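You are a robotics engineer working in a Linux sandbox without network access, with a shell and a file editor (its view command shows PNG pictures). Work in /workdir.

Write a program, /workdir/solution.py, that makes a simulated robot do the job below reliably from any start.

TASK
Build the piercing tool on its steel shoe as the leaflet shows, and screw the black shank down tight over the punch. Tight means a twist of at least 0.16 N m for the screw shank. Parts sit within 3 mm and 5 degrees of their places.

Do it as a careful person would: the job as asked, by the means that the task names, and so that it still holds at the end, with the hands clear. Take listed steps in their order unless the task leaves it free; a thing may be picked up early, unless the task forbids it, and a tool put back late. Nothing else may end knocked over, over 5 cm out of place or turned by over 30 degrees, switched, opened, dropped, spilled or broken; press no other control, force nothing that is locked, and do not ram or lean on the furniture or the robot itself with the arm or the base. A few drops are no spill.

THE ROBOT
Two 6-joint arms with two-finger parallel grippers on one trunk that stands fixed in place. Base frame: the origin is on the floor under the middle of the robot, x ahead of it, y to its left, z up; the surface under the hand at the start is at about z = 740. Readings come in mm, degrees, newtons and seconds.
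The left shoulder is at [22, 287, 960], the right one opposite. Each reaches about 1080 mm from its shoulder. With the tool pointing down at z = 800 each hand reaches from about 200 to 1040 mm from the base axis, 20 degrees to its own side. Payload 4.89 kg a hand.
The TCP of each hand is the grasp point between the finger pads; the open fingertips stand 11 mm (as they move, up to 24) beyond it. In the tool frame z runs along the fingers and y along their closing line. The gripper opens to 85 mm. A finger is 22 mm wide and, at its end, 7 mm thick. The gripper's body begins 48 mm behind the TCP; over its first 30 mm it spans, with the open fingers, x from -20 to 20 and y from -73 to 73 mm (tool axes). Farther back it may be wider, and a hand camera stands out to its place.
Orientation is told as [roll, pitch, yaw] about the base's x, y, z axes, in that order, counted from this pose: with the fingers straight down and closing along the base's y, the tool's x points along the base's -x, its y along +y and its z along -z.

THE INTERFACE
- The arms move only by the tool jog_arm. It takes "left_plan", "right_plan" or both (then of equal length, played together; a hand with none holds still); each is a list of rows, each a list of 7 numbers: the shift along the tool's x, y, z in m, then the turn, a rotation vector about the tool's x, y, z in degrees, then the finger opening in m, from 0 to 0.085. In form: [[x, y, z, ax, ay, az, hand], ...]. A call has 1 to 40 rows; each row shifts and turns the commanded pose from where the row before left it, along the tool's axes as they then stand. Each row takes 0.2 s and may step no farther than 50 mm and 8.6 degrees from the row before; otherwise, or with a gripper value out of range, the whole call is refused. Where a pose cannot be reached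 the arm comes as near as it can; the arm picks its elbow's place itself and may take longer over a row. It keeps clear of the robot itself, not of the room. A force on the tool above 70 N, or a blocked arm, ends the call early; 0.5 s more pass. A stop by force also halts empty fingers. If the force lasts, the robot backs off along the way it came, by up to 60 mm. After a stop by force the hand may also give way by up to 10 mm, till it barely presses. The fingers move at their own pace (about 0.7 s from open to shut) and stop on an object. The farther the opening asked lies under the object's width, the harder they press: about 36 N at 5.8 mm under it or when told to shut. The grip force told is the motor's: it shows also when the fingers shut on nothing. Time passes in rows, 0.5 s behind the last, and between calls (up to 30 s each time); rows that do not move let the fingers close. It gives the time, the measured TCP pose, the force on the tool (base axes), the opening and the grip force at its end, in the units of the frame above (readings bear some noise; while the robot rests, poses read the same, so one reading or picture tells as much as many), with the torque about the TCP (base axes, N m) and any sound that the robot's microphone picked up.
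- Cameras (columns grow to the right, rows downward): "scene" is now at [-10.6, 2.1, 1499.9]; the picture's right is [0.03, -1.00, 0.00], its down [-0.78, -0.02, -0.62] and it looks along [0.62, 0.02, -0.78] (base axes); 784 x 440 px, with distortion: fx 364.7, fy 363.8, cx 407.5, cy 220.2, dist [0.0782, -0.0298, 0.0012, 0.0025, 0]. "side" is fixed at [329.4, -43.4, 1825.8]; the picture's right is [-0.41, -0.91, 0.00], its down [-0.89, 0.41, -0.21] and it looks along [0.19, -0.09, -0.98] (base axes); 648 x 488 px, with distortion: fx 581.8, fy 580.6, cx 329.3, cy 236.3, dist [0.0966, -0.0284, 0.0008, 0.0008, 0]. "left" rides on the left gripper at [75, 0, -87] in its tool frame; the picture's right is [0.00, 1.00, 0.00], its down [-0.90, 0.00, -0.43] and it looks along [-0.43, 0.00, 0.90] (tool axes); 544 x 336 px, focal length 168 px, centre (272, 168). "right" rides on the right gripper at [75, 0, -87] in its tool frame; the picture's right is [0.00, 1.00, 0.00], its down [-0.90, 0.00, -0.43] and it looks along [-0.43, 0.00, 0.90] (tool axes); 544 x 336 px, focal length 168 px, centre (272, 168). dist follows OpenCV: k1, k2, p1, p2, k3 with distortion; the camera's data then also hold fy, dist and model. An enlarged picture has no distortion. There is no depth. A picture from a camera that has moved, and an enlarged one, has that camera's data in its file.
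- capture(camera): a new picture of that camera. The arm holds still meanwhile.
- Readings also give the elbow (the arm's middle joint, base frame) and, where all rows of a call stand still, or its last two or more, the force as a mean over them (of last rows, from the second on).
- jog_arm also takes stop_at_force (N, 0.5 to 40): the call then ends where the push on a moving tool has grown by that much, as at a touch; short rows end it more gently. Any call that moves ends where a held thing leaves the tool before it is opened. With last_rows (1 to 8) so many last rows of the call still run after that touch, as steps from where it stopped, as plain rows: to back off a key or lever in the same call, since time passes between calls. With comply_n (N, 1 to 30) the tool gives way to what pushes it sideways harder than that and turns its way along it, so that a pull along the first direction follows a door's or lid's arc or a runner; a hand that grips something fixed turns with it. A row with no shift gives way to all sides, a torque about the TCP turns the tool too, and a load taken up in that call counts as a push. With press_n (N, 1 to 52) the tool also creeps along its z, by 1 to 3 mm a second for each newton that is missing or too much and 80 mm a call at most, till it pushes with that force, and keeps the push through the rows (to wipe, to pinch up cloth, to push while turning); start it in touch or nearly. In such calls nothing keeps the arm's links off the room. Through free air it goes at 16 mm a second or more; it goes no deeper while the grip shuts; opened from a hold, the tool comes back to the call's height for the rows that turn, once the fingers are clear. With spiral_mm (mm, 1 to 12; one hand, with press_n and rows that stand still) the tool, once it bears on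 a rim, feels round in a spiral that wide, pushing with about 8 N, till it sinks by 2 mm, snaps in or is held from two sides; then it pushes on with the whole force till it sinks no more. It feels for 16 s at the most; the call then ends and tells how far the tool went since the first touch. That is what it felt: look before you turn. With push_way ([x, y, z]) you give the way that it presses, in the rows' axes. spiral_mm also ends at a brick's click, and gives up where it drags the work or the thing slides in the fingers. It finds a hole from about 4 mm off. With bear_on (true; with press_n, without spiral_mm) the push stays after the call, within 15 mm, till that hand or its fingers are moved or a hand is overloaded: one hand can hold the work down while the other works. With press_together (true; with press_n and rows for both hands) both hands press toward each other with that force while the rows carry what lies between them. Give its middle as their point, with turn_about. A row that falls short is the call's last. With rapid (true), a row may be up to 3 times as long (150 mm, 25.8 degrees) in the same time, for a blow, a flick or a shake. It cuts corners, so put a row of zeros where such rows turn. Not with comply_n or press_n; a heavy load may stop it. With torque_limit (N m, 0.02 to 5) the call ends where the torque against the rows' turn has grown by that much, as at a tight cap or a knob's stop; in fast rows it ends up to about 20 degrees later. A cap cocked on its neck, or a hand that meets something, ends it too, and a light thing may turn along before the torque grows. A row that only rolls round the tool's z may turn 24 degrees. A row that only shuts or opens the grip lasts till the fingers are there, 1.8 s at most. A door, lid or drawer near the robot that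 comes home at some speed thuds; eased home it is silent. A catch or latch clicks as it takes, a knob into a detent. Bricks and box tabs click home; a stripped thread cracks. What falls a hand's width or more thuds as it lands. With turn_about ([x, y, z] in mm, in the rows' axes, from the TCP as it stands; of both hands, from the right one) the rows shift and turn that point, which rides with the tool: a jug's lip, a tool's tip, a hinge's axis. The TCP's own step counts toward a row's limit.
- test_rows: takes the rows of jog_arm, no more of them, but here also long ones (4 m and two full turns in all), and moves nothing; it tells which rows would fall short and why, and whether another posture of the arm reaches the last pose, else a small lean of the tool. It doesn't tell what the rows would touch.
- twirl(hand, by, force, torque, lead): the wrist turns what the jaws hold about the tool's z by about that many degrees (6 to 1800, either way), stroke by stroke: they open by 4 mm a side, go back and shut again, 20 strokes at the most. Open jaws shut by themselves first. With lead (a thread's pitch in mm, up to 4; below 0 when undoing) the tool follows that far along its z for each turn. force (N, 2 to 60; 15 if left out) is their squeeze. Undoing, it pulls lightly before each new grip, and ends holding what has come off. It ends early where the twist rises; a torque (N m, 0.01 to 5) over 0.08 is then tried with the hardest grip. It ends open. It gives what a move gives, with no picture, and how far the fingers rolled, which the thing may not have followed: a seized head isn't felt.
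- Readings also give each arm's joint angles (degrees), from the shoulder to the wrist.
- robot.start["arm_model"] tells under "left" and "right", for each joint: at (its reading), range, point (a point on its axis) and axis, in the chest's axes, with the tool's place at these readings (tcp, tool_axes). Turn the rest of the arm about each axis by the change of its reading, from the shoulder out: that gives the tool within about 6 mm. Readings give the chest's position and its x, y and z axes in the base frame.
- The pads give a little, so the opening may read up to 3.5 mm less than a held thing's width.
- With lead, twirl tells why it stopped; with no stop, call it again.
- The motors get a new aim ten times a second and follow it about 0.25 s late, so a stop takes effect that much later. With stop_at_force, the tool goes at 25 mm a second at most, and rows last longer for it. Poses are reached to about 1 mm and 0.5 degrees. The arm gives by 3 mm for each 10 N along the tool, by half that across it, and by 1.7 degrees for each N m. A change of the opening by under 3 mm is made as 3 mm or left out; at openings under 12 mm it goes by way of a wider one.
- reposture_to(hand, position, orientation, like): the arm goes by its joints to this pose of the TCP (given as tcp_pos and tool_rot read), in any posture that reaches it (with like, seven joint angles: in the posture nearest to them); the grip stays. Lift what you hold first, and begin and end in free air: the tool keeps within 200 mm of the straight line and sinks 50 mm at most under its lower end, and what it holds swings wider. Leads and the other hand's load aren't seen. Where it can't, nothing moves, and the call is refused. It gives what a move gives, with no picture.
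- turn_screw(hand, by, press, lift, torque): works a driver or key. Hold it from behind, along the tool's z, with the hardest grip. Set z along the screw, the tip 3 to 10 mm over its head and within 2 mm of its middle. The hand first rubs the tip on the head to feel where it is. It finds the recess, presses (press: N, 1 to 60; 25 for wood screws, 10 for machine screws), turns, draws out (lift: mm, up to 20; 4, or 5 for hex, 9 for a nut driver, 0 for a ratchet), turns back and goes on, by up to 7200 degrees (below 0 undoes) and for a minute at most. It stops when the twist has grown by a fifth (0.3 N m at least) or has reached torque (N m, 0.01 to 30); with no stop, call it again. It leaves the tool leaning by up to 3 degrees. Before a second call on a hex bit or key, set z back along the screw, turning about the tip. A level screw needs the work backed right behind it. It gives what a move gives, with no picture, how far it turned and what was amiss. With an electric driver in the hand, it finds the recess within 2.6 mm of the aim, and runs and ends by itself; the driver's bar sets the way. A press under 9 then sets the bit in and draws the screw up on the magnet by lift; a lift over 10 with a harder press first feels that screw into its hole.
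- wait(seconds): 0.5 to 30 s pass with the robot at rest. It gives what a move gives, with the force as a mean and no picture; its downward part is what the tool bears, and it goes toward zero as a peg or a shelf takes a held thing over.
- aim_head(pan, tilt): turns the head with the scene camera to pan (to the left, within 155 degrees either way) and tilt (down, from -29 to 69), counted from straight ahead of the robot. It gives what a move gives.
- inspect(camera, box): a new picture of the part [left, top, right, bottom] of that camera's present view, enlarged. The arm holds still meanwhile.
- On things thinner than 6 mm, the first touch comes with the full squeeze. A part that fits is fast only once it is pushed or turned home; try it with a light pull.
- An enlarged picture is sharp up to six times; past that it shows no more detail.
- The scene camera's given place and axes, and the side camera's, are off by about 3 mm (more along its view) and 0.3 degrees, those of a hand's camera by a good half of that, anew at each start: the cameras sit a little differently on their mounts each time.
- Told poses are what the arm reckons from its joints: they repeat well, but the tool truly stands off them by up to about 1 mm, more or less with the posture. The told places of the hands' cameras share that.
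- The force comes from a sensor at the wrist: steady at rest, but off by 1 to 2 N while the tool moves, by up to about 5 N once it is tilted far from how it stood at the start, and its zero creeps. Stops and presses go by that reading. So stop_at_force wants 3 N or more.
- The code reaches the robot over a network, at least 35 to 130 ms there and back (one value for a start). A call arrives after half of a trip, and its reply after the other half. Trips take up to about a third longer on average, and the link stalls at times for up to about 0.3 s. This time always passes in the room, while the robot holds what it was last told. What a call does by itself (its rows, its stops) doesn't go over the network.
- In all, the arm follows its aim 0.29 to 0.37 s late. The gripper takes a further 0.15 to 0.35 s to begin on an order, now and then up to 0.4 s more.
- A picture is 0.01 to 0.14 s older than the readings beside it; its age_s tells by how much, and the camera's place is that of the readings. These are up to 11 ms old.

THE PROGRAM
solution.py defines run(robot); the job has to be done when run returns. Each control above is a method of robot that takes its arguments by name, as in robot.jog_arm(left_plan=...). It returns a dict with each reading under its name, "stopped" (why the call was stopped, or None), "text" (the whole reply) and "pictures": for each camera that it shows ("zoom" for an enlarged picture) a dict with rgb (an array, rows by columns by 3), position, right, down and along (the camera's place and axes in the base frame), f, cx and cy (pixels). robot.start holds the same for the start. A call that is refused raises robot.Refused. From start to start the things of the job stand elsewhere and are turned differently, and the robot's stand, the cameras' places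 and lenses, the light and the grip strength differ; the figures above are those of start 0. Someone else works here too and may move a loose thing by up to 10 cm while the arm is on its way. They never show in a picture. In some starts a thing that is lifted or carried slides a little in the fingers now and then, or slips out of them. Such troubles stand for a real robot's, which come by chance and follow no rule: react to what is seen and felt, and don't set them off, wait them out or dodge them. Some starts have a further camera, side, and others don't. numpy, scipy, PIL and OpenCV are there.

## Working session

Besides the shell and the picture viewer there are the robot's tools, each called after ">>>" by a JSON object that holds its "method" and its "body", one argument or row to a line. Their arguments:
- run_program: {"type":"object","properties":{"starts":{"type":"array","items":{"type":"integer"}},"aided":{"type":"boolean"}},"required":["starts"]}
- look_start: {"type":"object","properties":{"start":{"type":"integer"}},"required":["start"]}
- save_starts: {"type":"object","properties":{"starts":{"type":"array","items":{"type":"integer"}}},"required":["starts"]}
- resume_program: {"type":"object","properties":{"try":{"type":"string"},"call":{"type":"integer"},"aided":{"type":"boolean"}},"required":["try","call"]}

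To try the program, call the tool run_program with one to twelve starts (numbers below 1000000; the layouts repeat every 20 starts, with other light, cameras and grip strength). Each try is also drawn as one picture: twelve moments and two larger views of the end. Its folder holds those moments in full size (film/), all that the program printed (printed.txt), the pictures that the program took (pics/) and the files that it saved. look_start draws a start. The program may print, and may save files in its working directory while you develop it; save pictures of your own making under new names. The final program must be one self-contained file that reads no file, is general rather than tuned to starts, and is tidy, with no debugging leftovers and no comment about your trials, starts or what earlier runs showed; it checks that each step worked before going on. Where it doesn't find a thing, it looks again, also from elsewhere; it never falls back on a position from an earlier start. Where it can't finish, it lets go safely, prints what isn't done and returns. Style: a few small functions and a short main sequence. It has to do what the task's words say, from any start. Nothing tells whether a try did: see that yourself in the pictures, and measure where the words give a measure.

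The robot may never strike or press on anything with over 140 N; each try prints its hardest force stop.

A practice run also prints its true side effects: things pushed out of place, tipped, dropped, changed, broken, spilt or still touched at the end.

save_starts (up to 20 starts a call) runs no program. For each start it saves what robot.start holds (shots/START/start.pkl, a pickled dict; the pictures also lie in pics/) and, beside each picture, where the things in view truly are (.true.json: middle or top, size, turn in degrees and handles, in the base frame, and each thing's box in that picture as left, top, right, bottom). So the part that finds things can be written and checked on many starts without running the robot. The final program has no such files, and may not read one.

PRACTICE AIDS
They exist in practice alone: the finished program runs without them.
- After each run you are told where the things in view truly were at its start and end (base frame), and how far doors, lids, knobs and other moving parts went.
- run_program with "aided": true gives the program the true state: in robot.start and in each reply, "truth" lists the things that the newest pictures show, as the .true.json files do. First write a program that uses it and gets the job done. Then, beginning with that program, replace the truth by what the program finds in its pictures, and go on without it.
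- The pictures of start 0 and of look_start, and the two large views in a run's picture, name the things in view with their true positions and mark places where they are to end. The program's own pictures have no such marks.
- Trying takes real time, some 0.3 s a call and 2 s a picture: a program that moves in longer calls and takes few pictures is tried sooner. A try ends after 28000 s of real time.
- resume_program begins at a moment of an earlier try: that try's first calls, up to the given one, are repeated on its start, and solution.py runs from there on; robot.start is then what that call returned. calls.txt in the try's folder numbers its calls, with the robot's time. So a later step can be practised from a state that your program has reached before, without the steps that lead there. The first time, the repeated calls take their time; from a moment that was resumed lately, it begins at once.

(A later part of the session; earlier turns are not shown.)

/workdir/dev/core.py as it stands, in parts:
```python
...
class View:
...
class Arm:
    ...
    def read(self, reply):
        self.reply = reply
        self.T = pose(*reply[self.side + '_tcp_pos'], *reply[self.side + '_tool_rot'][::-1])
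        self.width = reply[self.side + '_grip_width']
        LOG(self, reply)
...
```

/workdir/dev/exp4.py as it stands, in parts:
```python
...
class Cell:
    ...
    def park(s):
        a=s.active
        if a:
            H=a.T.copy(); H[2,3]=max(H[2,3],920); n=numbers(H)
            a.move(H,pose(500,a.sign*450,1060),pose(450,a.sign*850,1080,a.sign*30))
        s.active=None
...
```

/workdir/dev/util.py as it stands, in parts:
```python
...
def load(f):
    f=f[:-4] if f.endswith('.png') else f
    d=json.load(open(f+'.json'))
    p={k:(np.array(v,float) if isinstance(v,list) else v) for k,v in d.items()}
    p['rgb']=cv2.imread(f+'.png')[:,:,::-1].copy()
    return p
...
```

```bash
cd /workdir && cat dev/dbg.py dev/exp4.py
```

```text
import time as _t, pickle as _pk
_N=[0]
np.set_printoptions(suppress=True, linewidth=200)
def DBG(view, kind, T, E, sc, q):
    _N[0]+=1
    im=view.pic['rgb'][:,:,::-1].copy()
    for u,v in view.pixels(carry(T,E[:,:3])):
        if 0<=u<im.shape[1]-1 and 0<=v<im.shape[0]-1: im[int(round(v)),int(round(u))]=(0,0,255)
    cv2.putText(im,f'{kind} {sc:.2f}',(3,im.shape[0]-6),0,.6,(255,0,255),2)
    cv2.imwrite(f'fit{_N[0]:03d}.png',im)
    print(f'  FIT{_N[0]:03d}',kind,f'{sc:.2f}',numbers(T).round(2),'q',np.round(q,2))
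def LOG(a,r):
    s=a.side
    extra=[l for l in r['text'].split('\n') if not l.startswith(('clock','left_','right_','chest','head pan','left joints','right joints'))]
    print(f"   {s[0]} t={r['clock']} p={r[s+'_tcp_pos']} r={r[s+'_tool_rot']} F={r[s+'_wrist_force']} T={r[s+'_torque']} w={r[s+'_grip_width']} g={r[s+'_gripper_force']}", r['stopped'] or '', extra or '')

NAMES={'stop pin':'pin','die button':'button','guide pillar':'pillar','stripper plate':'stripper','die spring':'spring','punch plate':'plate','guide bush':'bush','piercing punch':'punch','screw shank':'shank','die shoe':'shoe','pillar block':'block'}
SHAPES['block']=dict(stack=[],top=[slab(182,56,30)],h=30,w=56)
DEPTH=dict(pin=11,button=10,pillar=26,stripper=9.5,spring=18,plate=11.5,bush=8,punch=10,shank=40)
STEPS=[('pin',31,-26,11,25),('button',0,0,15,25),('pillar',0,-55,5,25),('pillar',0,55,5,25),('stripper',0,0,39,118),
       ('spring',0,-55,51,118),('spring',0,55,51,118),('plate',0,0,83,118),('bush',0,-55,84,118),('bush',0,55,84,118),('punch',0,0,43,105),('shank',0,0,103.4,117)]
def wrap(a,m=180): return (a+m)%(2*m)-m
def lying(x,y,yaw): return pose(x,y,TABLE+17,yaw,102.1)@pose(z=-24)
class Thing:
    def __init__(s,kind,T): s.kind,s.T=kind,T
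    def points(s): return carry(s.T,edges(s.kind,inv(s.T)[:3,:3]@[0,0,1e4])[:,:3])
    @property
    def mid(s): return carry(s.T,[0,0,SHAPES[s.kind]['h']/2])
def clearance(H,gap,P):
    x,y,z=carry(inv(H),P).T; g,t=gap/2,tips(gap)
    boxes=[(0,11,g,g+7.5,-t-1),(0,11,g,g+15,8-t),(0,20,g,g+31,35-t),(0,45,0,73,45),(-72,28,0,30,50)]
    return min(np.hypot(np.maximum(abs(x-xc)-hx,0),np.maximum(0,np.maximum(y0-abs(y),abs(y)-y1)))[z>zb].min(initial=99) for xc,hx,y0,y1,zb in boxes)
class Cell:
    def __init__(s,robot):
        s.robot=robot; s.arms=[Arm(robot,'left'),Arm(robot,'right')]; s.active=None; s.built=[]; s.loose=[]; s.n=0
        for a,sg in zip(s.arms,(1,-1)):
            a.sign=sg; a.base=np.array([60,420*sg]); a.shoe=None; a.move(pose(450,sg*850,1080,sg*30))
        robot.aim_head(pan=0,tilt=52); s.cam=robot.capture(camera='scene')['pictures']['scene']
    def park(s):
        a=s.active
        if a:
            H=a.T.copy(); H[2,3]=max(H[2,3],920); n=numbers(H)
            a.move(H,pose(500,a.sign*450,1060),pose(450,a.sign*850,1080,a.sign*30))
        s.active=None
    def use(s,a):
        if a is not s.active:
            s.park(); s.active=a
            a.move(pose(500,a.sign*450,1060))
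        if a.shoe is None: calibrate(a,s.built[0].T)
    def survey(s):
        s.park(); truth=[]; pics=[]
        v=View(s.cam)
        for x0,x1 in ((250,640),(540,950)):
            for y0,y1 in ((-560,100),(-100,600)):
                uv=v.pixels(np.array([[x,y,z] for x in (x0,x1) for y in (y0,y1) for z in (740,800)],float))
                box=np.r_[np.maximum(uv.min(0),0),np.minimum(uv.max(0),[784,440])]
                r=s.robot.inspect(camera='scene',box=[int(b) for b in box]); pics.append(r['pictures']['zoom']); truth+=r['truth']
        truth=list({(t['name'],tuple(t['centre'])):t for t in truth}.values())
        s.n+=1; _pk.dump(dict(pics=pics,truth=truth),open(f'survey{s.n}.pkl','wb'))
        s.loose=[]
        for t in truth:
            k=NAMES.get(t['name'])
            if not k: continue
            th=Thing(k,pose(*t['centre'][:2],t['foot_top_z'][0],wrap(t['yaw'],90)))
            if k=='shank' and t['tilt']>90: th.T=None; th.T=max((lying(*t['centre'][:2],y) for y in range(0,360,10)),key=lambda T:max(View(p).score(edges(k,(inv(T)@View(p).T)[:3,3]),T,2.) for p in pics[:0]) if 0 else -abs(wrap(np.degrees(np.arctan2(T[1,2],T[0,2]))-t['yaw'])))
            elif t['tilt']>20: print('TROUBLE tipped',t); continue
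            if k=='shoe': continue
            if not any(b.kind==k and norm(b.mid-th.mid)<8 for b in s.built): s.loose.append(th)
        if not s.built:
            c=[t['centre'] for t in truth if t['name']=='die shoe'] or [[t['centre'][0]-40,t['centre'][1]+460] for t in truth if t['name']=='barrel nut']
            s.built=[Thing('shoe',pose(*c[0][:2],TABLE))]
    def points(s,but=None): return np.vstack([t.points() for t in s.built+s.loose if t is not but])
    def travel(s,goal,part=None,held=None):
        a=s.active; P=s.points(part)
        way=np.linspace(numbers(a.T),numbers(goal),int(norm((a.T-goal)[:2,3])/40)+2)
        low=25 if held is None else max(25,-carry(inv(pose(*a.T[:3,3])),Thing(part.kind,a.T@held).points())[:,2].min())
        need=np.array([P[norm(P[:,:2]-w[:2],axis=1)<140,2].max(initial=TABLE+10) for w in way])+15+low
        need=np.maximum(need,way[:,2])
        way[:,2]=np.minimum(np.maximum.accumulate(need),np.maximum.accumulate(need[::-1])[::-1])
        first=numbers(a.T); first[2]=way[0,2]
        return a.move(*[pose(*w) for w in way],goal,step=45)
    def roomy(s,T,offset,yaws,gap,part):
        a=s.active; d=T[:2,3]-a.base; az=np.degrees(np.arctan2(d[1],d[0]))
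        want=az if norm(d)>850 else 0
        yaws=sorted((y for y in yaws if abs(y-az)<145 and abs(y)<135),key=lambda y:abs(y-want))
        P=s.points(part)
        y=max(yaws,key=lambda y:min(10,clearance(pose(*T[:3,3],y)@offset,gap,P)))
        print('  yaw',round(y),'clear',round(clearance(pose(*T[:3,3],y)@offset,gap,P),1),'dist',round(norm(d)))
        return pose(*T[:3,3],y)
def rel_truth(a,kind,T):
    out=[]
    for t in a.last.get('truth',[]):
        if NAMES.get(t['name'])==kind:
            d=(inv(a.T)[:3,:3]@(np.array(t['centre'])-Thing(kind,T).mid)).round(1)
            if norm(d)<130: out.append((d,t['tilt'],t['yaw']))
    return out
def heading(T): return np.degrees(np.arctan2(T[1,2],T[0,2]))
def pick(c,part,lean=0):
    a=c.active; k=part.kind; s=SHAPES[k]; gap=s['w']+14
    flat=not s['stack']; lies=part.T[2,2]<.5
    def plan():
        T=part.T
        if lies:
            if lean: return pose(*carry(T,[0,0,16]),wrap(heading(T)+180),lean)@pose(z=tips(36)-10)
            p=carry(T,[0,0,13]); return c.roomy(pose(p[0],p[1],TABLE+8+tips(36)),pose(),heading(T)+np.array([-360,-180,0,180,360]),gap,part)
        off=pose(z=s['h']-DEPTH[k],pitch=lean)@pose(z=tips(s['w']))
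        return c.roomy(T,off,numbers(T)[3]+np.array([-180,0,180]) if flat else np.arange(-135,136,15),gap,part)@off
    H=plan(); a.gap=gap
    up=part.points()[:,2].max()+50-H[2,3]
    c.travel(pose(z=up)@H)
    T,sc=fit(a.look_at(k,part.T,14),k,part.T,(9,9,0,10 if lies else 4*flat,0,0),frame=pose(*part.mid))
    rt=rel_truth(a,k,T); print('  pick err',rt)
    if sc<.6 or not any(norm(r[0])<3 for r in rt): print('TROUBLE not there',k,sc); return None
    part.T=T; H=plan()
    a.move(pose(z=up-22)@H)
    if not a.move(H,step=5,stop_at_force=8):
        print('TROUBLE bump',k); a.move(pose(z=up)@a.T); return None
    a.fingers(0)
    if abs(a.width-s['w'])>2:
        print('TROUBLE width',k,a.width); a.fingers(gap); a.move(pose(z=up)@a.T); return None
    held=inv(a.T)@T
    if not lies:
        n=numbers(inv(a.T)@pose(*T[:3,3],numbers(H)[3])); held=pose(n[0],0,n[2],0,n[4],0)
    a.move(pose(z=30)@a.T,step=10)
    if abs(a.width-s['w'])>2: print('TROUBLE lost on lift',k); return None
    return held
def inhand(a,k,held):
    v=a.look_at(k,a.T@held,10); T0=a.T@held
    s0=v.score(edges(k,(inv(T0)@v.T)[:3,3]),T0,1.)
    T,sc=fit(v,k,T0,(6,1,6,0,6,0),frame=a.T@pose(z=-15),stiff=.01)
    rt=rel_truth(a,k,T0)
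    print('  inhand',k,f's0={s0:.2f} sc={sc:.2f}',(numbers(inv(a.T)@T)-numbers(held)).round(1),'truth-pred',rt)
    if not any(norm(r[0])<1.8 for r in rt): print('TROUBLE slid',k)
    return inv(a.T)@T if sc-s0>.25 else held
def lower(a,H,force=6):
    a.move(pose(z=-3)@H,step=2,stop_at_force=force)
    return a.T[2,3]-H[2,3]
def settle(a,G,held):
    for _ in range(4):
        d=G[:3,3]-(a.T@held)[:3,3]
        if norm(d[:2])<.6: break
        a.move(pose(*d*.8)@a.T)
def insert(c,part,held,step):
    a=c.active; k,x,y,z,entry=step; s=SHAPES[k]; gap=s['w']+12
    S=a.shoe@pose(x,y,z)
    G=c.roomy(S,inv(held),numbers(S)[3]+np.array([-90,90]) if not s['stack'] else np.arange(-135,136,15),gap,part)
    over=pose(z=entry+5-z)@G
    c.travel(over@inv(held),part,held)
    if abs(a.width-s['w'])>2: print('TROUBLE lost on way',k); return False
    new=inhand(a,k,held)
    if new is not held: held=new; a.move(over@inv(held))
    settle(a,over,held)
    left=lower(a,pose(*(over[:3,3]-(a.T@held)[:3,3])*[0,0,1])@pose(z=z-entry-5)@a.T)
    print('  left',round(left,1))
    if abs(a.width-s['w'])>2: print('TROUBLE lost lowering',k); return False
    if left>2:
        print('TROUBLE blocked',k,left)
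        a.still(5,press_n=10,spiral_mm=4,push_way=(a.T[2,:3]*-FLIP).tolist())
        left=(a.T@held)[2,3]-G[2,3]; print('  left',round(left,1))
    if k=='shank':
        for i in range(3):
            a.read(c.robot.twirl(hand=a.side,by=1400,force=15,torque=.25,lead=2))
            if a.reply['stopped']: break
        G[2,3]=TABLE+97
    a.fingers(gap)
    a.move(pose(z=DEPTH[k]+18)@a.T,step=12)
    T,sc=fit(a.look_at(k,G,6),k,G,(3,3,3,0,0,0),stiff=.01)
    rt=rel_truth(a,k,G); print('  placed',rt)
    part.T=G; c.loose.remove(part); c.built.append(part)
    return True
def set_down(c,part,held,G):
    a=c.active
    c.travel(pose(z=10)@G@inv(held),part,held)
    if abs(a.width-36)>2: print('TROUBLE lost on way',part.kind); return False
    held=inhand(a,part.kind,held); a.move(pose(z=8)@G@inv(held))
    lower(a,G@inv(held),4)
    a.fingers(SHAPES[part.kind]['w']+14); a.move(a.T@pose(z=50),step=12); a.move(pose(z=30)@a.T)
    part.T=G
    return True
def do_step(c,step):
    k=step[0]
    for attempt in range(8):
        parts=sorted((t for t in c.loose if t.kind==k),key=lambda t:t.mid[1])
        if not parts: print('TROUBLE none',k); c.survey(); return
        part=parts[0]; seat=carry(c.built[0].T,[*step[1:4]])
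        a=min(c.arms,key=lambda a:max(norm(part.mid[:2]-a.base),norm(seat[:2]-a.base))-60*(a is c.active))
        c.use(a); ok=False
        print('=====',k,a.side,'t',a.reply['clock'])
        if part.T[2,2]<.5:
            spot=(min(seat[0]-170,470),a.sign*120)
            if norm(part.mid[:2]-spot)>30 or abs(wrap(heading(part.T)+a.sign*90))>20:
                held=pick(c,part)
                ok=held is not None and set_down(c,part,held,lying(*spot,-a.sign*90))
            else:
                held=pick(c,part,-38)
                ok=held is not None and set_down(c,part,held,pose(*spot,TABLE,heading(part.T)))
        else:
            held=pick(c,part,-12 if norm(seat[:2]-a.base)>880 and k in('pin','pillar','punch','spring') else 0)
            if held is not None and insert(c,part,held,step): return
        if not ok:
            a.fingers(60); c.survey()
def run(robot):
    c=Cell(robot); c.survey()
    for step in STEPS: do_step(c,step)
    c.survey()
    print(' '*1500)
```

```bash
cd /workdir && python3 - <<'E'
import re
s=open('dev/exp4.py').read()
s=s.replace("""        s.park(); truth=[]; pics=[]
        v=View(s.cam)""","""        s.park(); pics=[]
        r=s.robot.capture(camera='scene'); truth=list(r['truth']); full=r['pictures']['scene']
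        try: truth+=s.robot.capture(camera='side')['truth']
        except Exception as e: print('no side',e)
        v=View(s.cam)""")
s=s.replace("np.minimum(uv.max(0),[784,440])","np.minimum(uv.max(0),s.cam['rgb'].shape[1::-1])")
s=s.replace("_pk.dump(dict(pics=pics,truth=truth)","_pk.dump(dict(pics=pics,truth=truth,full=full)")
s=s.replace("for t in truth if t['name']=='barrel nut']","for t in truth+s.robot.start['truth'] if t['name']=='barrel nut']")
s=s.replace("c=[t['centre'] for t in truth if t['name']=='die shoe']","c=[t['centre'] for t in truth+s.robot.start['truth'] if t['name']=='die shoe']")
open('dev/exp4.py','w').write(s)
E
cat dev/core.py dev/dbg.py dev/exp4.py > solution.py; ls runs/008_start5 runs/008_start5/*; python3 - <<'E'
import pickle
d=pickle.load(open('/workdir/runs/008_start5/survey1.pkl','rb'))
for t in d['truth']: print(t['name'],t['centre'],t['tilt'],t['yaw'])
print([p['rgb'].shape for p in d['pics']])
E
```

```text
runs/008_start5/calls.txt
runs/008_start5/film.png
runs/008_start5/printed.txt
runs/008_start5/solution.py
runs/008_start5/survey1.pkl

runs/008_start5:
calls.txt
film
film.png
pics
printed.txt
solution.py
survey1.pkl

runs/008_start5/film:
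00_0s.png
01_0s.png
02_8s.png
03_8s.png
04_8s.png
05_8s.png
06_10s.png
07_10s.png
08_10s.png
09_10s.png
10_10s.png
11_10s.png

runs/008_start5/pics:
000_left.json
000_left.png
000_right.json
000_right.png
000_scene.json
000_scene.png
000_side.json
000_side.png
005_scene.json
005_scene.png
006_zoom.json
006_zoom.png
007_zoom.json
007_zoom.png
008_zoom.json
008_zoom.png
009_zoom.json
009_zoom.png
die button [660.0, 107.0, 752.0] 0 40.0
stop pin [890.0, 65.0, 775.0] 0 -79.0
stripper plate [491.0, -89.0, 746.0] 0 -146.0
guide pillar [867.0, 189.0, 802.0] 0 -79.0
die spring [609.0, -7.0, 756.0] 0 -33.0
guide bush [858.0, -111.0, 751.0] 0 -79.0
guide pillar [875.0, 148.0, 802.0] 0 -79.0
die spring [724.0, 139.0, 756.0] 0 -18.0
guide bush [745.0, -265.0, 751.0] 0 44.0
punch plate [584.0, -257.0, 751.0] 0 61.0
piercing punch [882.0, 107.0, 783.0] 0 -79.0
screw shank [626.0, -143.0, 757.0] 102 -27.0
flanged casing [565.0, 780.0, 757.0] 0 -90.0
clamp ring [565.0, 655.0, 748.0] 0 -70.0
scrap tray [680.0, -995.0, 754.0] 0 -90.0
core pin [665.0, 589.0, 779.0] 0 -90.0
[(443, 784, 3), (443, 784, 3), (443, 784, 3), (443, 784, 3)]
```

>>> {"method": "run_program", "body": {
  "starts": [5,3],
  "aided": true
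}}

```text
start 5: the program ran to its end; ended at 579 s after 306 calls; force stops 0; side effects: none; picture: runs/009_start5/film.png
truly, at the start (base frame, mm): die button middle [660.0, 107.0, 752.0], turned 40.0 degrees; stop pin middle [890.0, 65.0, 775.0], turned -79.0 degrees; stripper plate middle [491.0, -89.0, 746.0], turned -146.0 degrees; guide pillar middle [867.0, 189.0, 802.0], turned -79.0 degrees; die spring middle [609.0, -7.0, 756.0], turned -33.0 degrees; guide bush middle [858.0, -111.0, 751.0], turned -79.0 degrees; guide pillar middle [875.0, 148.0, 802.0], turned -79.0 degrees; die spring middle [724.0, 139.0, 756.0], turned -18.0 degrees; guide bush middle [745.0, -265.0, 751.0], turned 44.0 degrees; punch plate middle [584.0, -257.0, 751.0], turned 61.0 degrees; piercing punch middle [882.0, 107.0, 783.0], turned -79.0 degrees; screw shank middle [626.0, -143.0, 757.0], turned -27.0 degrees; die shoe middle [735.0, -125.0, 753.0], turned -90.0 degrees
truly, at the end (base frame, mm): die button middle [735.0, -125.0, 767.0], turned 41.0 degrees; stop pin middle [774.0, -157.0, 780.0], turned 172.0 degrees; stripper plate middle [735.0, -125.0, 785.0], turned -90.0 degrees; guide pillar middle [735.0, -70.0, 801.0], turned -79.0 degrees; die spring middle [735.0, -181.0, 807.0], turned -32.0 degrees; guide bush middle [735.0, -70.0, 835.0], turned -94.0 degrees; guide pillar middle [735.0, -180.0, 801.0], turned -65.0 degrees; die spring middle [735.0, -70.0, 807.0], turned -63.0 degrees; guide bush middle [735.0, -180.0, 834.0], turned 89.0 degrees; punch plate middle [584.0, -257.0, 751.0], turned 61.0 degrees; piercing punch middle [735.0, -125.0, 792.0], turned -104.0 degrees; screw shank middle [734.0, -125.0, 832.0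], turned 140.0 degrees; flanged casing middle [565.0, 780.0, 757.0], turned -90.0 degrees; clamp ring middle [565.0, 655.0, 748.0], turned -70.0 degrees; scrap tray middle [680.0, -995.0, 754.0], turned -90.0 degrees; core pin middle [665.0, 589.0, 779.0], turned -90.0 degrees
    0.17   -0.2 ] q [-0.51  0.13  0.13  0.27]
  inhand shank s0=1.08 sc=1.19 [-0.6  0.1  0.1 -0.   0.3 -0. ] truth-pred [(array([ 0.2,  0.4, -0. ]), 0, -79.0)]
   r t=548.2 p=[735.7, -124.3, 870.8] r=[-0.2, -0.2, 0.0] F=[0.0, 0.6, -2.2] T=[-0.09, 0.0, 0.0] w=36.0 g=36.7  
  left -3.5
   r t=569.5 p=[735.9, -123.5, 866.4] r=[-0.1, -0.3, 39.8] F=[-0.4, 0.0, 0.0] T=[-0.02, -0.06, 0.0] w=24.5 g=36.7 the grip shut on nothing ['fingers rolled: 140.0', 'strokes: 2', 'stopped: the grip shut on nothing']
   r t=570.7 p=[735.9, -123.5, 866.4] r=[-0.1, -0.3, 39.8] F=[-0.3, 0.2, -0.5] T=[-0.03, -0.04, -0.01] w=48.0 g=0.1  
   r t=572.5 p=[735.6, -123.3, 924.4] r=[-0.1, -0.3, 39.8] F=[0.1, -0.1, -0.8] T=[0.01, 0.02, -0.01] w=48.0 g=0.1  
  FIT053 shank 0.45 [ 735.62 -123.95  820.52    0.      0.      0.  ] q [  0.94   0.42 -16.48]
  placed [(array([ -1.1,   0. , -29. ]), 0, 140.0)]
   r t=578.3 p=[449.5, -850.4, 1079.7] r=[0.2, 0.0, -29.9] F=[-0.6, 0.7, -0.7] T=[-0.1, -0.07, -0.01] w=48.0 g=0.0

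start 3: the program ran to its end; ended at 587 s after 310 calls; force stops 0; side effects: none; picture: runs/009_start3/film.png
truly, at the start (base frame, mm): die button middle [616.0, 431.0, 752.0], turned -77.0 degrees; stop pin middle [683.0, 141.0, 775.0], turned -97.0 degrees; stripper plate middle [539.0, 257.0, 746.0], turned 111.0 degrees; guide pillar middle [698.0, 266.0, 802.0], turned -97.0 degrees; die spring middle [436.0, 143.0, 756.0], turned -166.0 degrees; guide bush middle [411.0, 16.0, 751.0], turned -101.0 degrees; guide pillar middle [693.0, 224.0, 802.0], turned -97.0 degrees; die spring middle [401.0, 276.0, 756.0], turned 113.0 degrees; guide bush middle [769.0, -216.0, 751.0], turned -75.0 degrees; punch plate middle [623.0, -188.0, 751.0], turned -144.0 degrees; piercing punch middle [688.0, 183.0, 783.0], turned -97.0 degrees; screw shank middle [494.0, 132.0, 757.0], turned 159.0 degrees; die shoe middle [585.0, 75.0, 753.0], turned -90.0 degrees; pillar block middle [690.0, 204.0, 755.0], turned -97.0 degrees; barrel nut middle [625.0, -385.0, 768.0], turned -90.0 degrees; leaflet middle [900.0, 16.0, 873.0], turned -90.0 degrees
truly, at the end (base frame, mm): die button middle [585.0, 75.0, 767.0], turned -72.0 degrees; stop pin middle [616.0, 49.0, 766.0], turned -149.0 degrees; stripper plate middle [585.0, 75.0, 785.0], turned -90.0 degrees; guide pillar middle [585.0, 130.0, 802.0], turned -97.0 degrees; die spring middle [585.0, 20.0, 807.0], turned -166.0 degrees; guide bush middle [584.0, 130.0, 835.0], turned -101.0 degrees; guide pillar middle [585.0, 20.0, 801.0], turned -142.0 degrees; die spring middle [585.0, 130.0, 807.0], turned 114.0 degrees; guide bush middle [585.0, 20.0, 834.0], turned -76.0 degrees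; punch plate middle [623.0, -188.0, 751.0], turned -144.0 degrees; piercing punch middle [585.0, 75.0, 792.0], turned -107.0 degrees; screw shank middle [585.0, 75.0, 832.0], turned -74.0 degrees; core pin middle [515.0, 789.0, 779.0], turned -90.0 degrees; clamp ring middle [415.0, 855.0, 748.0], turned -70.0 degrees; pin block middle [515.0, 810.0, 753.0], turned -90.0 degrees; scrap tray middle [530.0, -795.0, 754.0], turned -90.0 degrees
k 1.13 [585.02  75.81 862.52  -0.3    0.08   0.  ] q [0.31 0.31 0.02 0.18]
  inhand shank s0=0.97 sc=1.13 [ 0.3  0.3  0.  -0.   0.2 -0. ] truth-pred [(array([ 0.3, -0.5,  0.5]), 0, 99.0)]
   l t=553.8 p=[585.5, 75.3, 871.8] r=[0.0, -0.1, -0.3] F=[-0.2, -0.2, -1.5] T=[0.0, -0.03, 0.02] w=36.1 g=24.3  
  left -2.4
   l t=576.4 p=[584.6, 75.2, 868.9] r=[0.1, -0.2, 9.8] F=[-0.2, -0.1, 0.3] T=[0.0, -0.02, 0.0] w=24.9 g=24.7 the grip shut on nothing ['fingers rolled: 170.0', 'strokes: 2', 'stopped: the grip shut on nothing']
   l t=578.0 p=[584.6, 75.2, 868.9] r=[0.1, -0.2, 9.8] F=[-0.1, -0.1, 0.1] T=[0.0, -0.01, 0.01] w=48.4 g=0.2  
   l t=579.9 p=[584.4, 75.6, 926.8] r=[0.1, -0.2, 9.8] F=[-0.6, 0.1, -0.3] T=[-0.02, -0.08, -0.01] w=48.4 g=0.1  
  FIT054 shank 0.34 [583.04  75.73 835.91   0.     0.     0.  ] q [-1.46 -0.05 -1.09]
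  placed [(array([  0.3,  -0.9, -29. ]), 0, -74.0)]
   l t=585.9 p=[450.0, 850.4, 1079.9] r=[0.0, -0.1, 29.9] F=[0.1, -0.4, 0.3] T=[0.05, 0.0, 0.0] w=48.4 g=0.0
```

```bash
cd /workdir && for s in 5 3; do echo "#### $s"; grep -E "TROUBLE|=====|CAL|left |placed|inhand|pick err|yaw " runs/009_start$s/printed.txt | cut -c1-190; done
```

```text
#### 5
CAL left [-0.4  -0.37  1.56  0.16  0.36 -0.24  0.12  0.27 -0.1 ] [ 735.99 -124.23  740.      0.12    0.      0.  ] -4.937661037833107
===== pin left t 28.6
  yaw 60 clear 19.9 dist 903
  pick err [(array([-1.6,  0.2,  0.3]), 0, -79.0)]
  yaw 60 clear 18.3 dist 903
  yaw -45 clear 16.1 dist 908
  inhand pin s0=0.39 sc=0.95 [-10.6  -0.   11.5  -0.    4.1  -0. ] truth-pred [(array([-0.8, -0.4,  0.4]), 1, 175.0)]
   l t=56.3 p=[770.3, -153.4, 797.1] r=[0.3, -16.8, -45.2] F=[0.6, -0.7, 0.8] T=[0.08, 0.11, 0.0] w=9.9 g=36.3 stopped in row 9 (left hand): the force on the tool changed by as much as was a
  left 11.2
TROUBLE blocked pin 11.20685793513212
   l t=73.6 p=[770.2, -152.9, 797.0] r=[0.3, -16.5, -46.2] F=[-1.8, -0.5, 7.7] T=[-0.08, 0.05, -0.04] w=9.9 g=36.7  ['the left tool went since the first touch: [0.7, 0.5, 0.0]']
  left 11.2
  placed [(array([13.3,  0.2, 10.7]), 0, 172.0)]
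CAL right [ 0.41  0.34  0.58 -0.03 -0.27 -0.5   0.99 -0.08  0.06] [ 734.68 -124.37  740.     -0.06    0.      0.  ] -4.822135652059677
===== button right t 101.7
  yaw 0 clear 38.0 dist 799
  pick err [(array([ 0.7, -0.3,  0. ]), 0, 40.0)]
  yaw 0 clear 38.7 dist 798
  yaw 0 clear 16.5 dist 737
  inhand button s0=1.35 sc=1.61 [-0.5  0.1  0.5  0.  -0.2  0. ] truth-pred [(array([ 0.3,  0.2, -0.2]), 0, 40.0)]
  left 9.8
TROUBLE blocked button 9.778965825855494
  left 0.7
  placed [(array([ 0.3, -0.6,  0. ]), 0, 41.0)]
===== pillar left t 138.6
  yaw -60 clear 14.8 dist 859
  pick err [(array([-38.1,  12.4,   7.6]), 0, -79.0), (array([ 0.6, -1. , -0.6]), 0, -79.0)]
  yaw -60 clear 14.2 dist 859
  yaw -45 clear 99.0 dist 903
  inhand pillar s0=1.20 sc=1.51 [ 0.6  0.5 -0.3 -0.   0.1 -0. ] truth-pred [(array([ 0.1, -1.7, -0. ]), 1, -65.0)]
  left -0.2
  placed [(array([-0.3, -1.3, -0.4]), 0, -65.0)]
===== pillar left t 161.4
  yaw 0 clear 99.0 dist 839
  pick err [(array([-0.3, -1.6, -0.5]), 0, -79.0)]
  yaw 0 clear 99.0 dist 839
  yaw 0 clear 73.0 dist 834
  inhand pillar s0=1.47 sc=1.58 [ 1.3  0.1 -1.1 -0.  -0.1 -0. ] truth-pred [(array([-0.7, -0.5,  0.4]), 1, -79.0), (array([  -2.3, -110.4,  -27.2]), 0, -65.0)]
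   l t=180.2 p=[737.3, -68.9, 857.1] r=[-0.3, -0.1, 0.3] F=[0.1, 0.3, 0.5] T=[-0.02, 0.07, 0.01] w=15.5 g=36.7 stopped in row 15 (left hand): the force on the tool changed by as much as was 
  left 0.1
  placed [(array([-0.9, -0.8, -0.5]), 0, -79.0), (array([  -1.5, -110.8,   -1.1]), 0, -65.0)]
===== stripper right t 192.6
  yaw 34 clear 79.0 dist 543
  pick err [(array([-0.3, -0.2,  0. ]), 0, -146.0)]
  yaw 34 clear 78.9 dist 544
  yaw 90 clear 0.0 dist 737
  inhand stripper s0=1.42 sc=1.53 [-0.1  0.4  0.2  0.  -0.2 -0. ] truth-pred [(array([-0.4, -0.3,  0.2]), 0, -90.0)]
  left 0.4
  placed [(array([-0.6, -0.3, -0. ]), 0, -90.0)]
===== spring right t 219.4
  yaw 0 clear 65.5 dist 687
  pick err [(array([-0. , -0.3, -0. ]), 0, -33.0)]
  yaw 0 clear 65.5 dist 687
  yaw 0 clear 12.9 dist 716
  inhand spring s0=1.26 sc=1.49 [ 0.7  0.2 -0.1 -0.  -0.6  0. ] truth-pred [(array([ 0.8, -0.1, -0.1]), 0, -32.0)]
  left -2.3
  placed [(array([0.4, 0.4, 0. ]), 0, -32.0)]
===== spring right t 248.8
  yaw 45 clear 99.0 dist 868
  pick err [(array([-0.5, -0.6,  0. ]), 0, -18.0)]
  yaw 45 clear 99.0 dist 868
  yaw 0 clear 12.9 dist 760
  inhand spring s0=0.92 sc=1.59 [-0.4  0.2 -0.2 -0.  -0.5  0. ] truth-pred [(array([-0.2,  0.2,  0.1]), 0, -63.0)]
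  left -2.1
  placed [(array([   0.4, -110.6,   -0.2]), 0, -32.0), (array([ 0.3, -0.6, -0. ]), 0, -63.0)]
===== plate right t 275.4
  yaw 61 clear 83.2 dist 549
  pick err [(array([0.2, 0.2, 4. ]), 0, 61.0)]
TROUBLE not there plate 1.8083429241011724
===== plate right t 290.4
  yaw 61 clear 83.2 dist 549
  pick err [(array([ 0.2, -0. ,  4. ]), 0, 61.0)]
TROUBLE not there plate 1.8001295139450375
===== plate right t 304.7
  yaw 61 clear 83.2 dist 549
  pick err [(array([0.1, 0.1, 4. ]), 0, 61.0)]
TROUBLE not there plate 1.7924205193193248
===== plate right t 319.2
  yaw 61 clear 83.2 dist 549
  pick err [(array([0.4, 0.2, 4. ]), 0, 61.0)]
TROUBLE not there plate 1.7899019388920996
===== plate right t 333.6
  yaw 61 clear 83.2 dist 549
  pick err [(array([0. , 0.2, 4. ]), 0, 61.0)]
TROUBLE not there plate 1.799247167127928
===== plate right t 348.3
  yaw 61 clear 83.2 dist 549
  pick err [(array([-0.4,  0.1,  4. ]), 0, 61.0)]
TROUBLE not there plate 1.8098249046823567
===== plate right t 362.5
  yaw 61 clear 83.2 dist 549
  pick err [(array([-0.4,  0.1,  4. ]), 0, 61.0)]
TROUBLE not there plate 1.807638943376637
===== plate right t 376.9
  yaw 61 clear 83.2 dist 549
  pick err [(array([0.6, 0.2, 4. ]), 0, 61.0)]
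TROUBLE not there plate 1.8034661454608882
===== bush right t 391.2
  yaw -45 clear 13.9 dist 702
  pick err [(array([ 0.6,  0.1, -0.5]), 0, 44.0)]
  yaw -45 clear 13.4 dist 702
  yaw 0 clear 12.9 dist 716
  inhand bush s0=0.88 sc=1.33 [ 0.5  0.5 -0.3  0.  -0.6 -0. ] truth-pred [(array([ 0.6,  0.2, -0.5]), 0, 89.0)]
  left -1.6
  placed [(array([ 0.4, -0.6, -1.5]), 0, 89.0)]
===== bush right t 414.6
  yaw 15 clear 22.1 dist 856
  pick err [(array([ 0.1, -1.1, -0.5]), 0, -79.0)]
  yaw 15 clear 22.2 dist 856
  yaw 0 clear 12.9 dist 760
  inhand bush s0=0.99 sc=1.35 [-0.5  0.3  0.3  0.  -0.4 -0. ] truth-pred [(array([-0.3,  0.1,  0.1]), 0, -94.0), (array([   0.5, -110.6,  -40.5]), 0, 89.0)]
  left -0.9
  placed [(array([ 0.3,  0.4, -0.5]), 0, -94.0), (array([   0.1, -110.6,   -1.3]), 0, 89.0)]
===== punch left t 443.8
  yaw -15 clear 99.0 dist 880
  pick err [(array([-0.9, -1.3, -0. ]), 0, -79.0)]
  yaw -15 clear 99.0 dist 880
  yaw -45 clear 19.5 dist 868
  inhand punch s0=1.08 sc=1.32 [ 0.7  0.2 -0.2 -0.  -0.1 -0. ] truth-pred [(array([-0.1, -0.8, -0.3]), 2, -109.0)]
  left -1.4
  placed [(array([ -0.2,  -1.1, -28. ]), 0, -107.0)]
===== shank right t 479.4
  yaw -30 clear 14.1 dist 624
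  pick err [(array([ 0.7, -0. , -0. ]), 102, -27.0)]
  yaw -28 clear 14.1 dist 623
  inhand shank s0=0.91 sc=1.33 [ 0.4 -0.1 -0.9 -0.2  2.1 -0.2] truth-pred [(array([ 1.1, -0.2, -0.5]), 102, 89.0)]
===== shank right t 504.5
  pick err [(array([ 1.4, -0. , -1.1]), 102, 55.0)]
  inhand shank s0=1.15 sc=1.33 [ 1.1  0.2 -0.6 -0.   1.1 -0. ] truth-pred [(array([ 1.8,  0.2, -1.1]), 1, -79.0)]
TROUBLE slid shank
===== shank right t 530.0
  yaw 0 clear 99.0 dist 508
  pick err [(array([ 0.8, -0.8,  0. ]), 0, -80.0)]
  yaw 0 clear 99.0 dist 509
  yaw 0 clear 15.4 dist 737
  inhand shank s0=1.08 sc=1.19 [-0.6  0.1  0.1 -0.   0.3 -0. ] truth-pred [(array([ 0.2,  0.4, -0. ]), 0, -79.0)]
  left -3.5
  placed [(array([ -1.1,   0. , -29. ]), 0, 140.0)]
#### 3
CAL left [ 0.55 -0.02 -2.09  0.1   0.09 -0.46  0.43  0.42  0.06] [584.5   75.78 740.    -0.18   0.     0.  ] -5.046187574059112
===== pin left t 29.3
  yaw 60 clear 11.9 dist 683
  pick err [(array([-0.8, -1. ,  0. ]), 0, -97.0)]
  yaw 60 clear 11.0 dist 682
  yaw 0 clear 98.1 dist 668
  inhand pin s0=0.47 sc=0.81 [-2.9  0.3 -1.7 -0.   5.4 -0. ] truth-pred [(array([-0.3, -0.2, -0.4]), 1, -157.0)]
   l t=48.4 p=[614.1, 49.0, 805.3] r=[0.2, -5.1, -0.3] F=[0.4, 0.0, -0.8] T=[0.0, 0.08, 0.0] w=9.9 g=24.9 stopped in row 8 (left hand): the force on the tool changed by as much as was asked;
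  left 9.5
TROUBLE blocked pin 9.50916942094102
   l t=58.4 p=[616.2, 49.8, 792.1] r=[-0.8, -5.2, -0.3] F=[-0.3, -0.6, -0.3] T=[0.01, 0.0, 0.01] w=9.9 g=25.1 stopped in row 5 (left hand): it sank and bears again, or is held from two sides
  left -3.7
  placed [(array([ 0.6, -0.7, -0.1]), 0, -149.0)]
===== button left t 61.3
  yaw 0 clear 91.2 dist 556
  pick err [(array([72. ,  1.6, -0.4]), 0, -73.0)]
TROUBLE not there button 0.03145774126931803
===== button left t 77.0
  yaw 0 clear 82.0 dist 623
  pick err [(array([ 0.2, -1. , -0. ]), 0, -73.0)]
  yaw 0 clear 83.0 dist 623
  yaw 0 clear 14.8 dist 627
  inhand button s0=0.81 sc=1.52 [-0.6  0.7  0.9 -0.  -0.3  0. ] truth-pred [(array([0.4, 0.4, 0.2]), 0, -73.0)]
   l t=95.1 p=[585.6, 74.8, 803.2] r=[0.1, 0.2, -0.2] F=[0.0, 0.3, -1.3] T=[-0.03, -0.01, 0.01] w=27.3 g=24.7 stopped in row 6 (left hand): the force on the tool changed by as much as was as
  left 10.6
TROUBLE blocked button 10.633106285719805
   l t=103.8 p=[585.0, 74.5, 793.2] r=[0.5, -0.7, -0.1] F=[-0.2, 0.4, -1.7] T=[-0.01, -0.01, 0.0] w=27.3 g=24.5 stopped in row 5 (left hand): it sank and bears again, or is held from two sid
  left 0.6
  placed [(array([ 0.5, -0.8,  0. ]), 0, -72.0)]
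===== pillar left t 106.7
  yaw 45 clear 14.2 dist 663
  pick err [(array([32.5, 24.9, -0.5]), 0, -97.0), (array([-0.8, -1.3, -0.5]), 0, -97.0)]
  yaw 45 clear 13.5 dist 662
  yaw 0 clear 99.0 dist 659
  inhand pillar s0=0.71 sc=1.55 [-0.3  0.7 -1.  -0.  -0.  -0. ] truth-pred [(array([-0.7, -0. ,  0.3]), 1, -142.0)]
  left -1.0
  placed [(array([ 0.7, -0.8, -0.5]), 0, -142.0)]
===== pillar left t 133.6
  yaw 0 clear 99.0 dist 656
  pick err [(array([ 0.5, -1.1, -0.5]), 0, -97.0)]
  yaw 0 clear 99.0 dist 656
  yaw 0 clear 73.0 dist 599
  inhand pillar s0=1.26 sc=1.62 [ 1.4  0.5 -0.4  0.  -0.5  0. ] truth-pred [(array([0.3, 0.1, 0.7]), 0, -97.0), (array([   0.1, -110.9,  -25.3]), 0, -142.0)]
   l t=157.1 p=[584.3, 130.2, 856.4] r=[0.0, 0.3, 0.0] F=[-0.2, 0.0, 1.1] T=[-0.01, -0.03, 0.01] w=16.1 g=24.7 stopped in row 16 (left hand): the force on the tool changed by as much as was 
  left -0.3
  placed [(array([ 0.3, -0.8, -0.5]), 0, -97.0), (array([   0.3, -110.8,   -0.5]), 0, -142.0)]
===== stripper left t 160.3
  yaw -69 clear 77.3 dist 506
  pick err [(array([ 0.9, -0.2,  0. ]), 0, 111.0)]
  yaw -69 clear 78.3 dist 506
  yaw 90 clear 0.0 dist 627
  inhand stripper s0=1.01 sc=1.48 [ 1.4  0.4  0.3  0.  -0.2  0. ] truth-pred [(array([ 0.7, -0.1,  0.4]), 0, -90.0)]
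   l t=191.2 p=[585.4, 74.8, 804.4] r=[-0.3, 0.1, 90.0] F=[-0.7, -0.3, -2.2] T=[0.02, -0.04, 0.01] w=38.1 g=24.9 stopped in row 5 (left hand): the force on the tool changed by as much as was
  left 0.6
  placed [(array([-0.8, -0.5, -0. ]), 0, -90.0)]
===== spring left t 194.2
  yaw 0 clear 23.1 dist 467
  pick err [(array([ 0.7, -1.1,  0. ]), 0, -166.0)]
  yaw 0 clear 23.3 dist 466
  yaw 0 clear 13.0 dist 659
  inhand spring s0=0.96 sc=1.51 [ 0.5  0.7 -0.2  0.  -0.5 -0. ] truth-pred [(array([0.1, 0.3, 0.1]), 0, -166.0)]
  left -2.2
  placed [(array([0.7, 0.2, 0. ]), 0, -166.0)]
===== spring left t 222.2
  yaw 0 clear 99.0 dist 370
  pick err [(array([ 0.7, -1. ,  0. ]), 0, 113.0)]
  yaw 0 clear 99.0 dist 369
  yaw 0 clear 13.0 dist 599
  inhand spring s0=0.76 sc=1.33 [ 0.1  0.9  0.5 -0.  -1.6  0. ] truth-pred [(array([0.6, 0.1, 0.2]), 0, 113.0)]
   l t=246.0 p=[587.5, 130.1, 827.9] r=[-0.5, 1.8, 0.3] F=[-0.4, -1.0, 2.0] T=[-0.02, -0.06, -0.01] w=29.9 g=24.8 stopped in row 39 (left hand): the force on the tool changed by as much as w
  left -0.1
  placed [(array([  -1.4, -110.8,   -1. ]), 0, -166.0), (array([ 1.3, -0.8,  0. ]), 0, 114.0)]
CAL right [ 1.42 -0.67 -2.19  0.02 -0.23 -0.37 -0.41  0.36  0.38] [585.45  74.89 740.     0.06   0.     0.  ] -1.7694967518545377
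===== plate right t 273.5
  yaw 36 clear 96.3 dist 609
  pick err [(array([-0.2,  0.8,  4. ]), 0, -144.0)]
TROUBLE not there plate 1.9610889904695203
===== plate right t 292.1
  yaw 36 clear 96.3 dist 609
  pick err [(array([-0. ,  0.7,  4. ]), 0, -144.0)]
TROUBLE not there plate 1.9654634726080817
===== plate right t 308.4
  yaw 36 clear 96.3 dist 609
  pick err [(array([-0.2,  0.6,  4. ]), 0, -144.0)]
TROUBLE not there plate 1.969628165745532
===== plate right t 324.8
  yaw 36 clear 96.3 dist 609
  pick err [(array([-0. ,  0.5,  4. ]), 0, -144.0)]
TROUBLE not there plate 1.9804953455249878
===== plate right t 341.1
  yaw 36 clear 96.3 dist 609
  pick err [(array([-0. ,  0.7,  4. ]), 0, -144.0)]
TROUBLE not there plate 1.9828464367518777
===== plate right t 357.1
  yaw 36 clear 96.3 dist 609
  pick err [(array([0. , 0.8, 4. ]), 0, -144.0)]
TROUBLE not there plate 1.9546684910998269
===== plate right t 373.4
  yaw 36 clear 96.3 dist 609
  pick err [(array([0. , 0.8, 4. ]), 0, -144.0)]
TROUBLE not there plate 1.9853999736239232
===== plate right t 389.6
  yaw 36 clear 96.3 dist 609
  pick err [(array([-0. ,  0.5,  4. ]), 0, -144.0)]
TROUBLE not there plate 1.9655606034080901
===== bush right t 405.9
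  yaw 0 clear 99.0 dist 738
  pick err [(array([-0.4,  0.6, -0.5]), 0, -75.0)]
  yaw 0 clear 99.0 dist 738
  yaw 0 clear 12.1 dist 685
  inhand bush s0=1.06 sc=1.39 [ 0.3 -0.2  0.2 -0.  -0.2  0. ] truth-pred [(array([-0.1,  0.3, -0.1]), 0, -75.0)]
  left -1.1
  placed [(array([-0.5,  0.1, -1.5]), 0, -76.0)]
===== bush left t 441.5
  yaw 0 clear 92.6 dist 535
  pick err [(array([ 0.5, -0.4, -0.5]), 0, -101.0)]
  yaw 0 clear 92.7 dist 535
  yaw 0 clear 13.0 dist 599
  inhand bush s0=0.79 sc=1.33 [ 0.2  0.6 -0.4 -0.  -0.8  0. ] truth-pred [(array([ 0.5, -0.2, -0.2]), 0, -101.0), (array([   0.8, -111.2,  -40.2]), 0, -76.0)]
  left -1.3
  placed [(array([-0.7, -0.8, -0.5]), 0, -101.0), (array([  -0.2, -110.8,   -1.5]), 0, -76.0)]
===== punch left t 465.3
  yaw 0 clear 68.6 dist 671
  pick err [(array([ 0.7, -0.6,  0. ]), 0, -97.0)]
  yaw 0 clear 68.0 dist 670
  yaw 0 clear 19.0 dist 627
  inhand punch s0=1.09 sc=1.18 [ 0.7  0.2 -0.1 -0.  -0.5  0. ] truth-pred [(array([ 0.8, -0.6,  0.2]), 1, -97.0)]
  left -3.5
  placed [(array([  0.5,  -0.8, -28. ]), 0, -107.0)]
===== shank left t 487.7
  yaw -20 clear 8.1 dist 531
  pick err [(array([ 0.3, -0.6,  0. ]), 102, 159.0)]
  yaw -21 clear 7.6 dist 531
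  inhand shank s0=0.29 sc=0.81 [0.3 1.4 1.2 0.  0.2 0. ] truth-pred [(array([-0.2,  0.7,  0.1]), 103, -94.0)]
   l t=507.2 p=[415.4, 130.5, 772.2] r=[-0.3, -0.4, 89.8] F=[-0.2, -0.4, -1.7] T=[0.07, -0.04, 0.0] w=36.1 g=24.4 stopped in row 6 (left hand): the force on the tool changed by as much as wa
===== shank left t 511.7
  pick err [(array([-0.3, -0.4,  0.2]), 102, -124.0)]
  inhand shank s0=0.82 sc=1.22 [ 0.3 -0.3  1.   0.   0.5  0. ] truth-pred [(array([-0.4, -0.7,  0.2]), 1, 100.0)]
   l t=529.6 p=[414.3, 131.9, 760.8] r=[0.2, 64.6, 91.8] F=[2.8, -2.9, 1.4] T=[0.33, 0.21, -0.31] w=36.1 g=24.9 stopped in row 7 (left hand): the force on the tool changed by as much as was 
===== shank left t 534.1
  yaw 0 clear 99.0 dist 465
  pick err [(array([-0.1, -0.3, -0. ]), 0, 100.0)]
  yaw 0 clear 99.0 dist 464
  yaw 0 clear 15.5 dist 627
  inhand shank s0=0.97 sc=1.13 [ 0.3  0.3  0.  -0.   0.2 -0. ] truth-pred [(array([ 0.3, -0.5,  0.5]), 0, 99.0)]
  left -2.4
  placed [(array([  0.3,  -0.9, -29. ]), 0, -74.0)]
```

View /workdir/runs/009_start5/film.png

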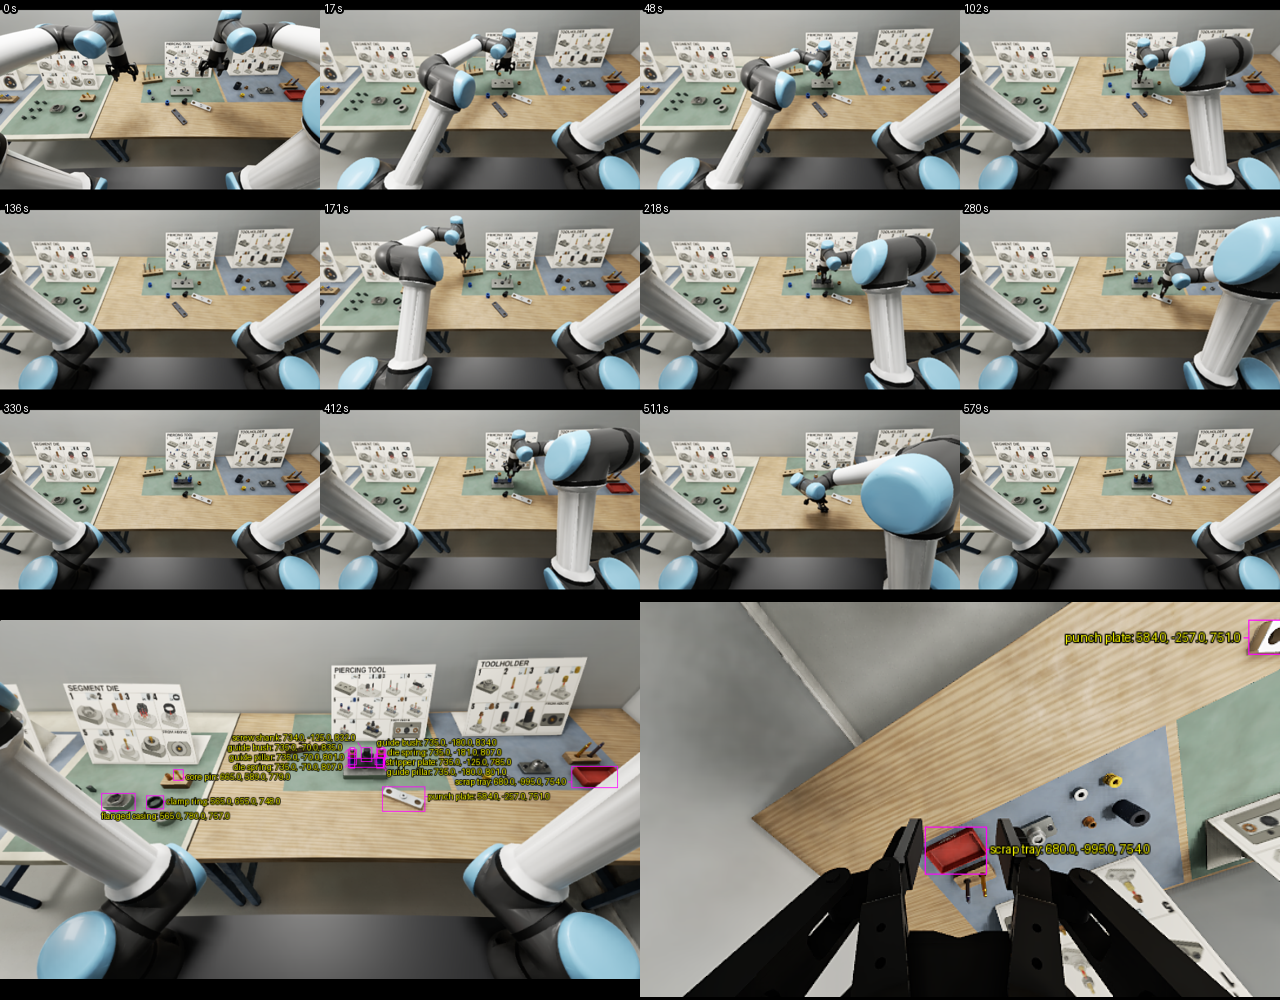

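```bash
cd /workdir && grep -n "FIT0\(0\|1\)" runs/009_start5/printed.txt | head -16; python3 mont.py /tmp/m.png 3 runs/009_start5/fit005.png runs/009_start5/fit006.png runs/009_start3/fit006.png runs/009_start5/fit013.png runs/009_start5/fit016.png runs/009_start3/fit005.png; cat mont.py
```

```text
7:  FIT001 shoe 1.55 [ 735.87 -124.5   740.      0.22    0.      0.  ] q [0.87 0.5  0.22]
11:  FIT002 shoe 1.68 [ 735.99 -124.23  740.      0.12    0.      0.  ] q [-0.4  -0.37  1.56  0.16  0.36 -0.24  0.12  0.27 -0.1 ]
12:  FIT003 shoe 1.46 [ 735.99 -124.23  740.      0.12    0.      0.  ] q [-0.4  -0.37  1.56  0.16  0.36 -0.24  0.12  0.27 -0.1 ]
13:  FIT004 shoe 1.80 [ 735.99 -124.23  740.      0.12    0.      0.  ] q [-0.4  -0.37  1.56  0.16  0.36 -0.24  0.12  0.27 -0.1 ]
17:  FIT005 pin 1.39 [891.01  66.32 760.   -79.     0.     0.  ] q [1.01 1.32]
26:  FIT006 pin 0.95 [ 757.83 -141.26  778.9   -45.13    4.16   -0.1 ] q [-8.6  -0.05 11.16  4.06]
40:  FIT007 pin 0.39 [ 771.23 -152.26  750.5   -45.      0.      0.  ] q [ 4.44  1.48 -0.5 ]
45:  FIT008 shoe 1.70 [ 733.69 -124.28  740.     -0.13    0.      0.  ] q [-1.31  0.72 -0.13]
49:  FIT009 shoe 1.68 [ 734.68 -124.37  740.     -0.06    0.      0.  ] q [ 0.41  0.34  0.58 -0.03 -0.27 -0.5   0.99 -0.08  0.06]
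50:  FIT010 shoe 1.45 [ 734.68 -124.37  740.     -0.06    0.      0.  ] q [ 0.41  0.34  0.58 -0.03 -0.27 -0.5   0.99 -0.08  0.06]
51:  FIT011 shoe 1.70 [ 734.68 -124.37  740.     -0.06    0.      0.  ] q [ 0.41  0.34  0.58 -0.03 -0.27 -0.5   0.99 -0.08  0.06]
55:  FIT012 button 1.38 [659.35 107.34 740.    40.     0.     0.  ] q [-0.65  0.34]
64:  FIT013 button 1.61 [ 735.27 -124.13  770.67   -0.1    -0.24   -0.1 ] q [-0.57  0.14  0.47 -0.24]
74:  FIT014 button 1.51 [ 733.29 -124.99  756.56    0.      0.      0.  ] q [-1.39 -0.62  1.56]
81:  FIT015 pillar 1.10 [875.52 149.16 746.   -79.     0.     0.  ] q [0.52 1.16]
90:  FIT016 pillar 1.51 [ 735.97 -179.96  771.33  -45.12    0.01   -0.1 ] q [ 0.75  0.49 -0.33  0.11]
import sys, cv2, numpy as np
out, cols = sys.argv[1], int(sys.argv[2])
ims=[cv2.imread(f) for f in sys.argv[3:]]
h=max(i.shape[0] for i in ims); w=max(i.shape[1] for i in ims)
ims=[cv2.copyMakeBorder(i,0,h-i.shape[0],0,w-i.shape[1],0) for i in ims]
for i,f in zip(ims,sys.argv[3:]): cv2.putText(i,f.split('/')[-1][:-4],(3,14),0,.5,(0,0,255),1)
while len(ims)%cols: ims.append(np.zeros_like(ims[0]))
cv2.imwrite(out,np.vstack([np.hstack(ims[i:i+cols]) for i in range(0,len(ims),cols)]))
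```

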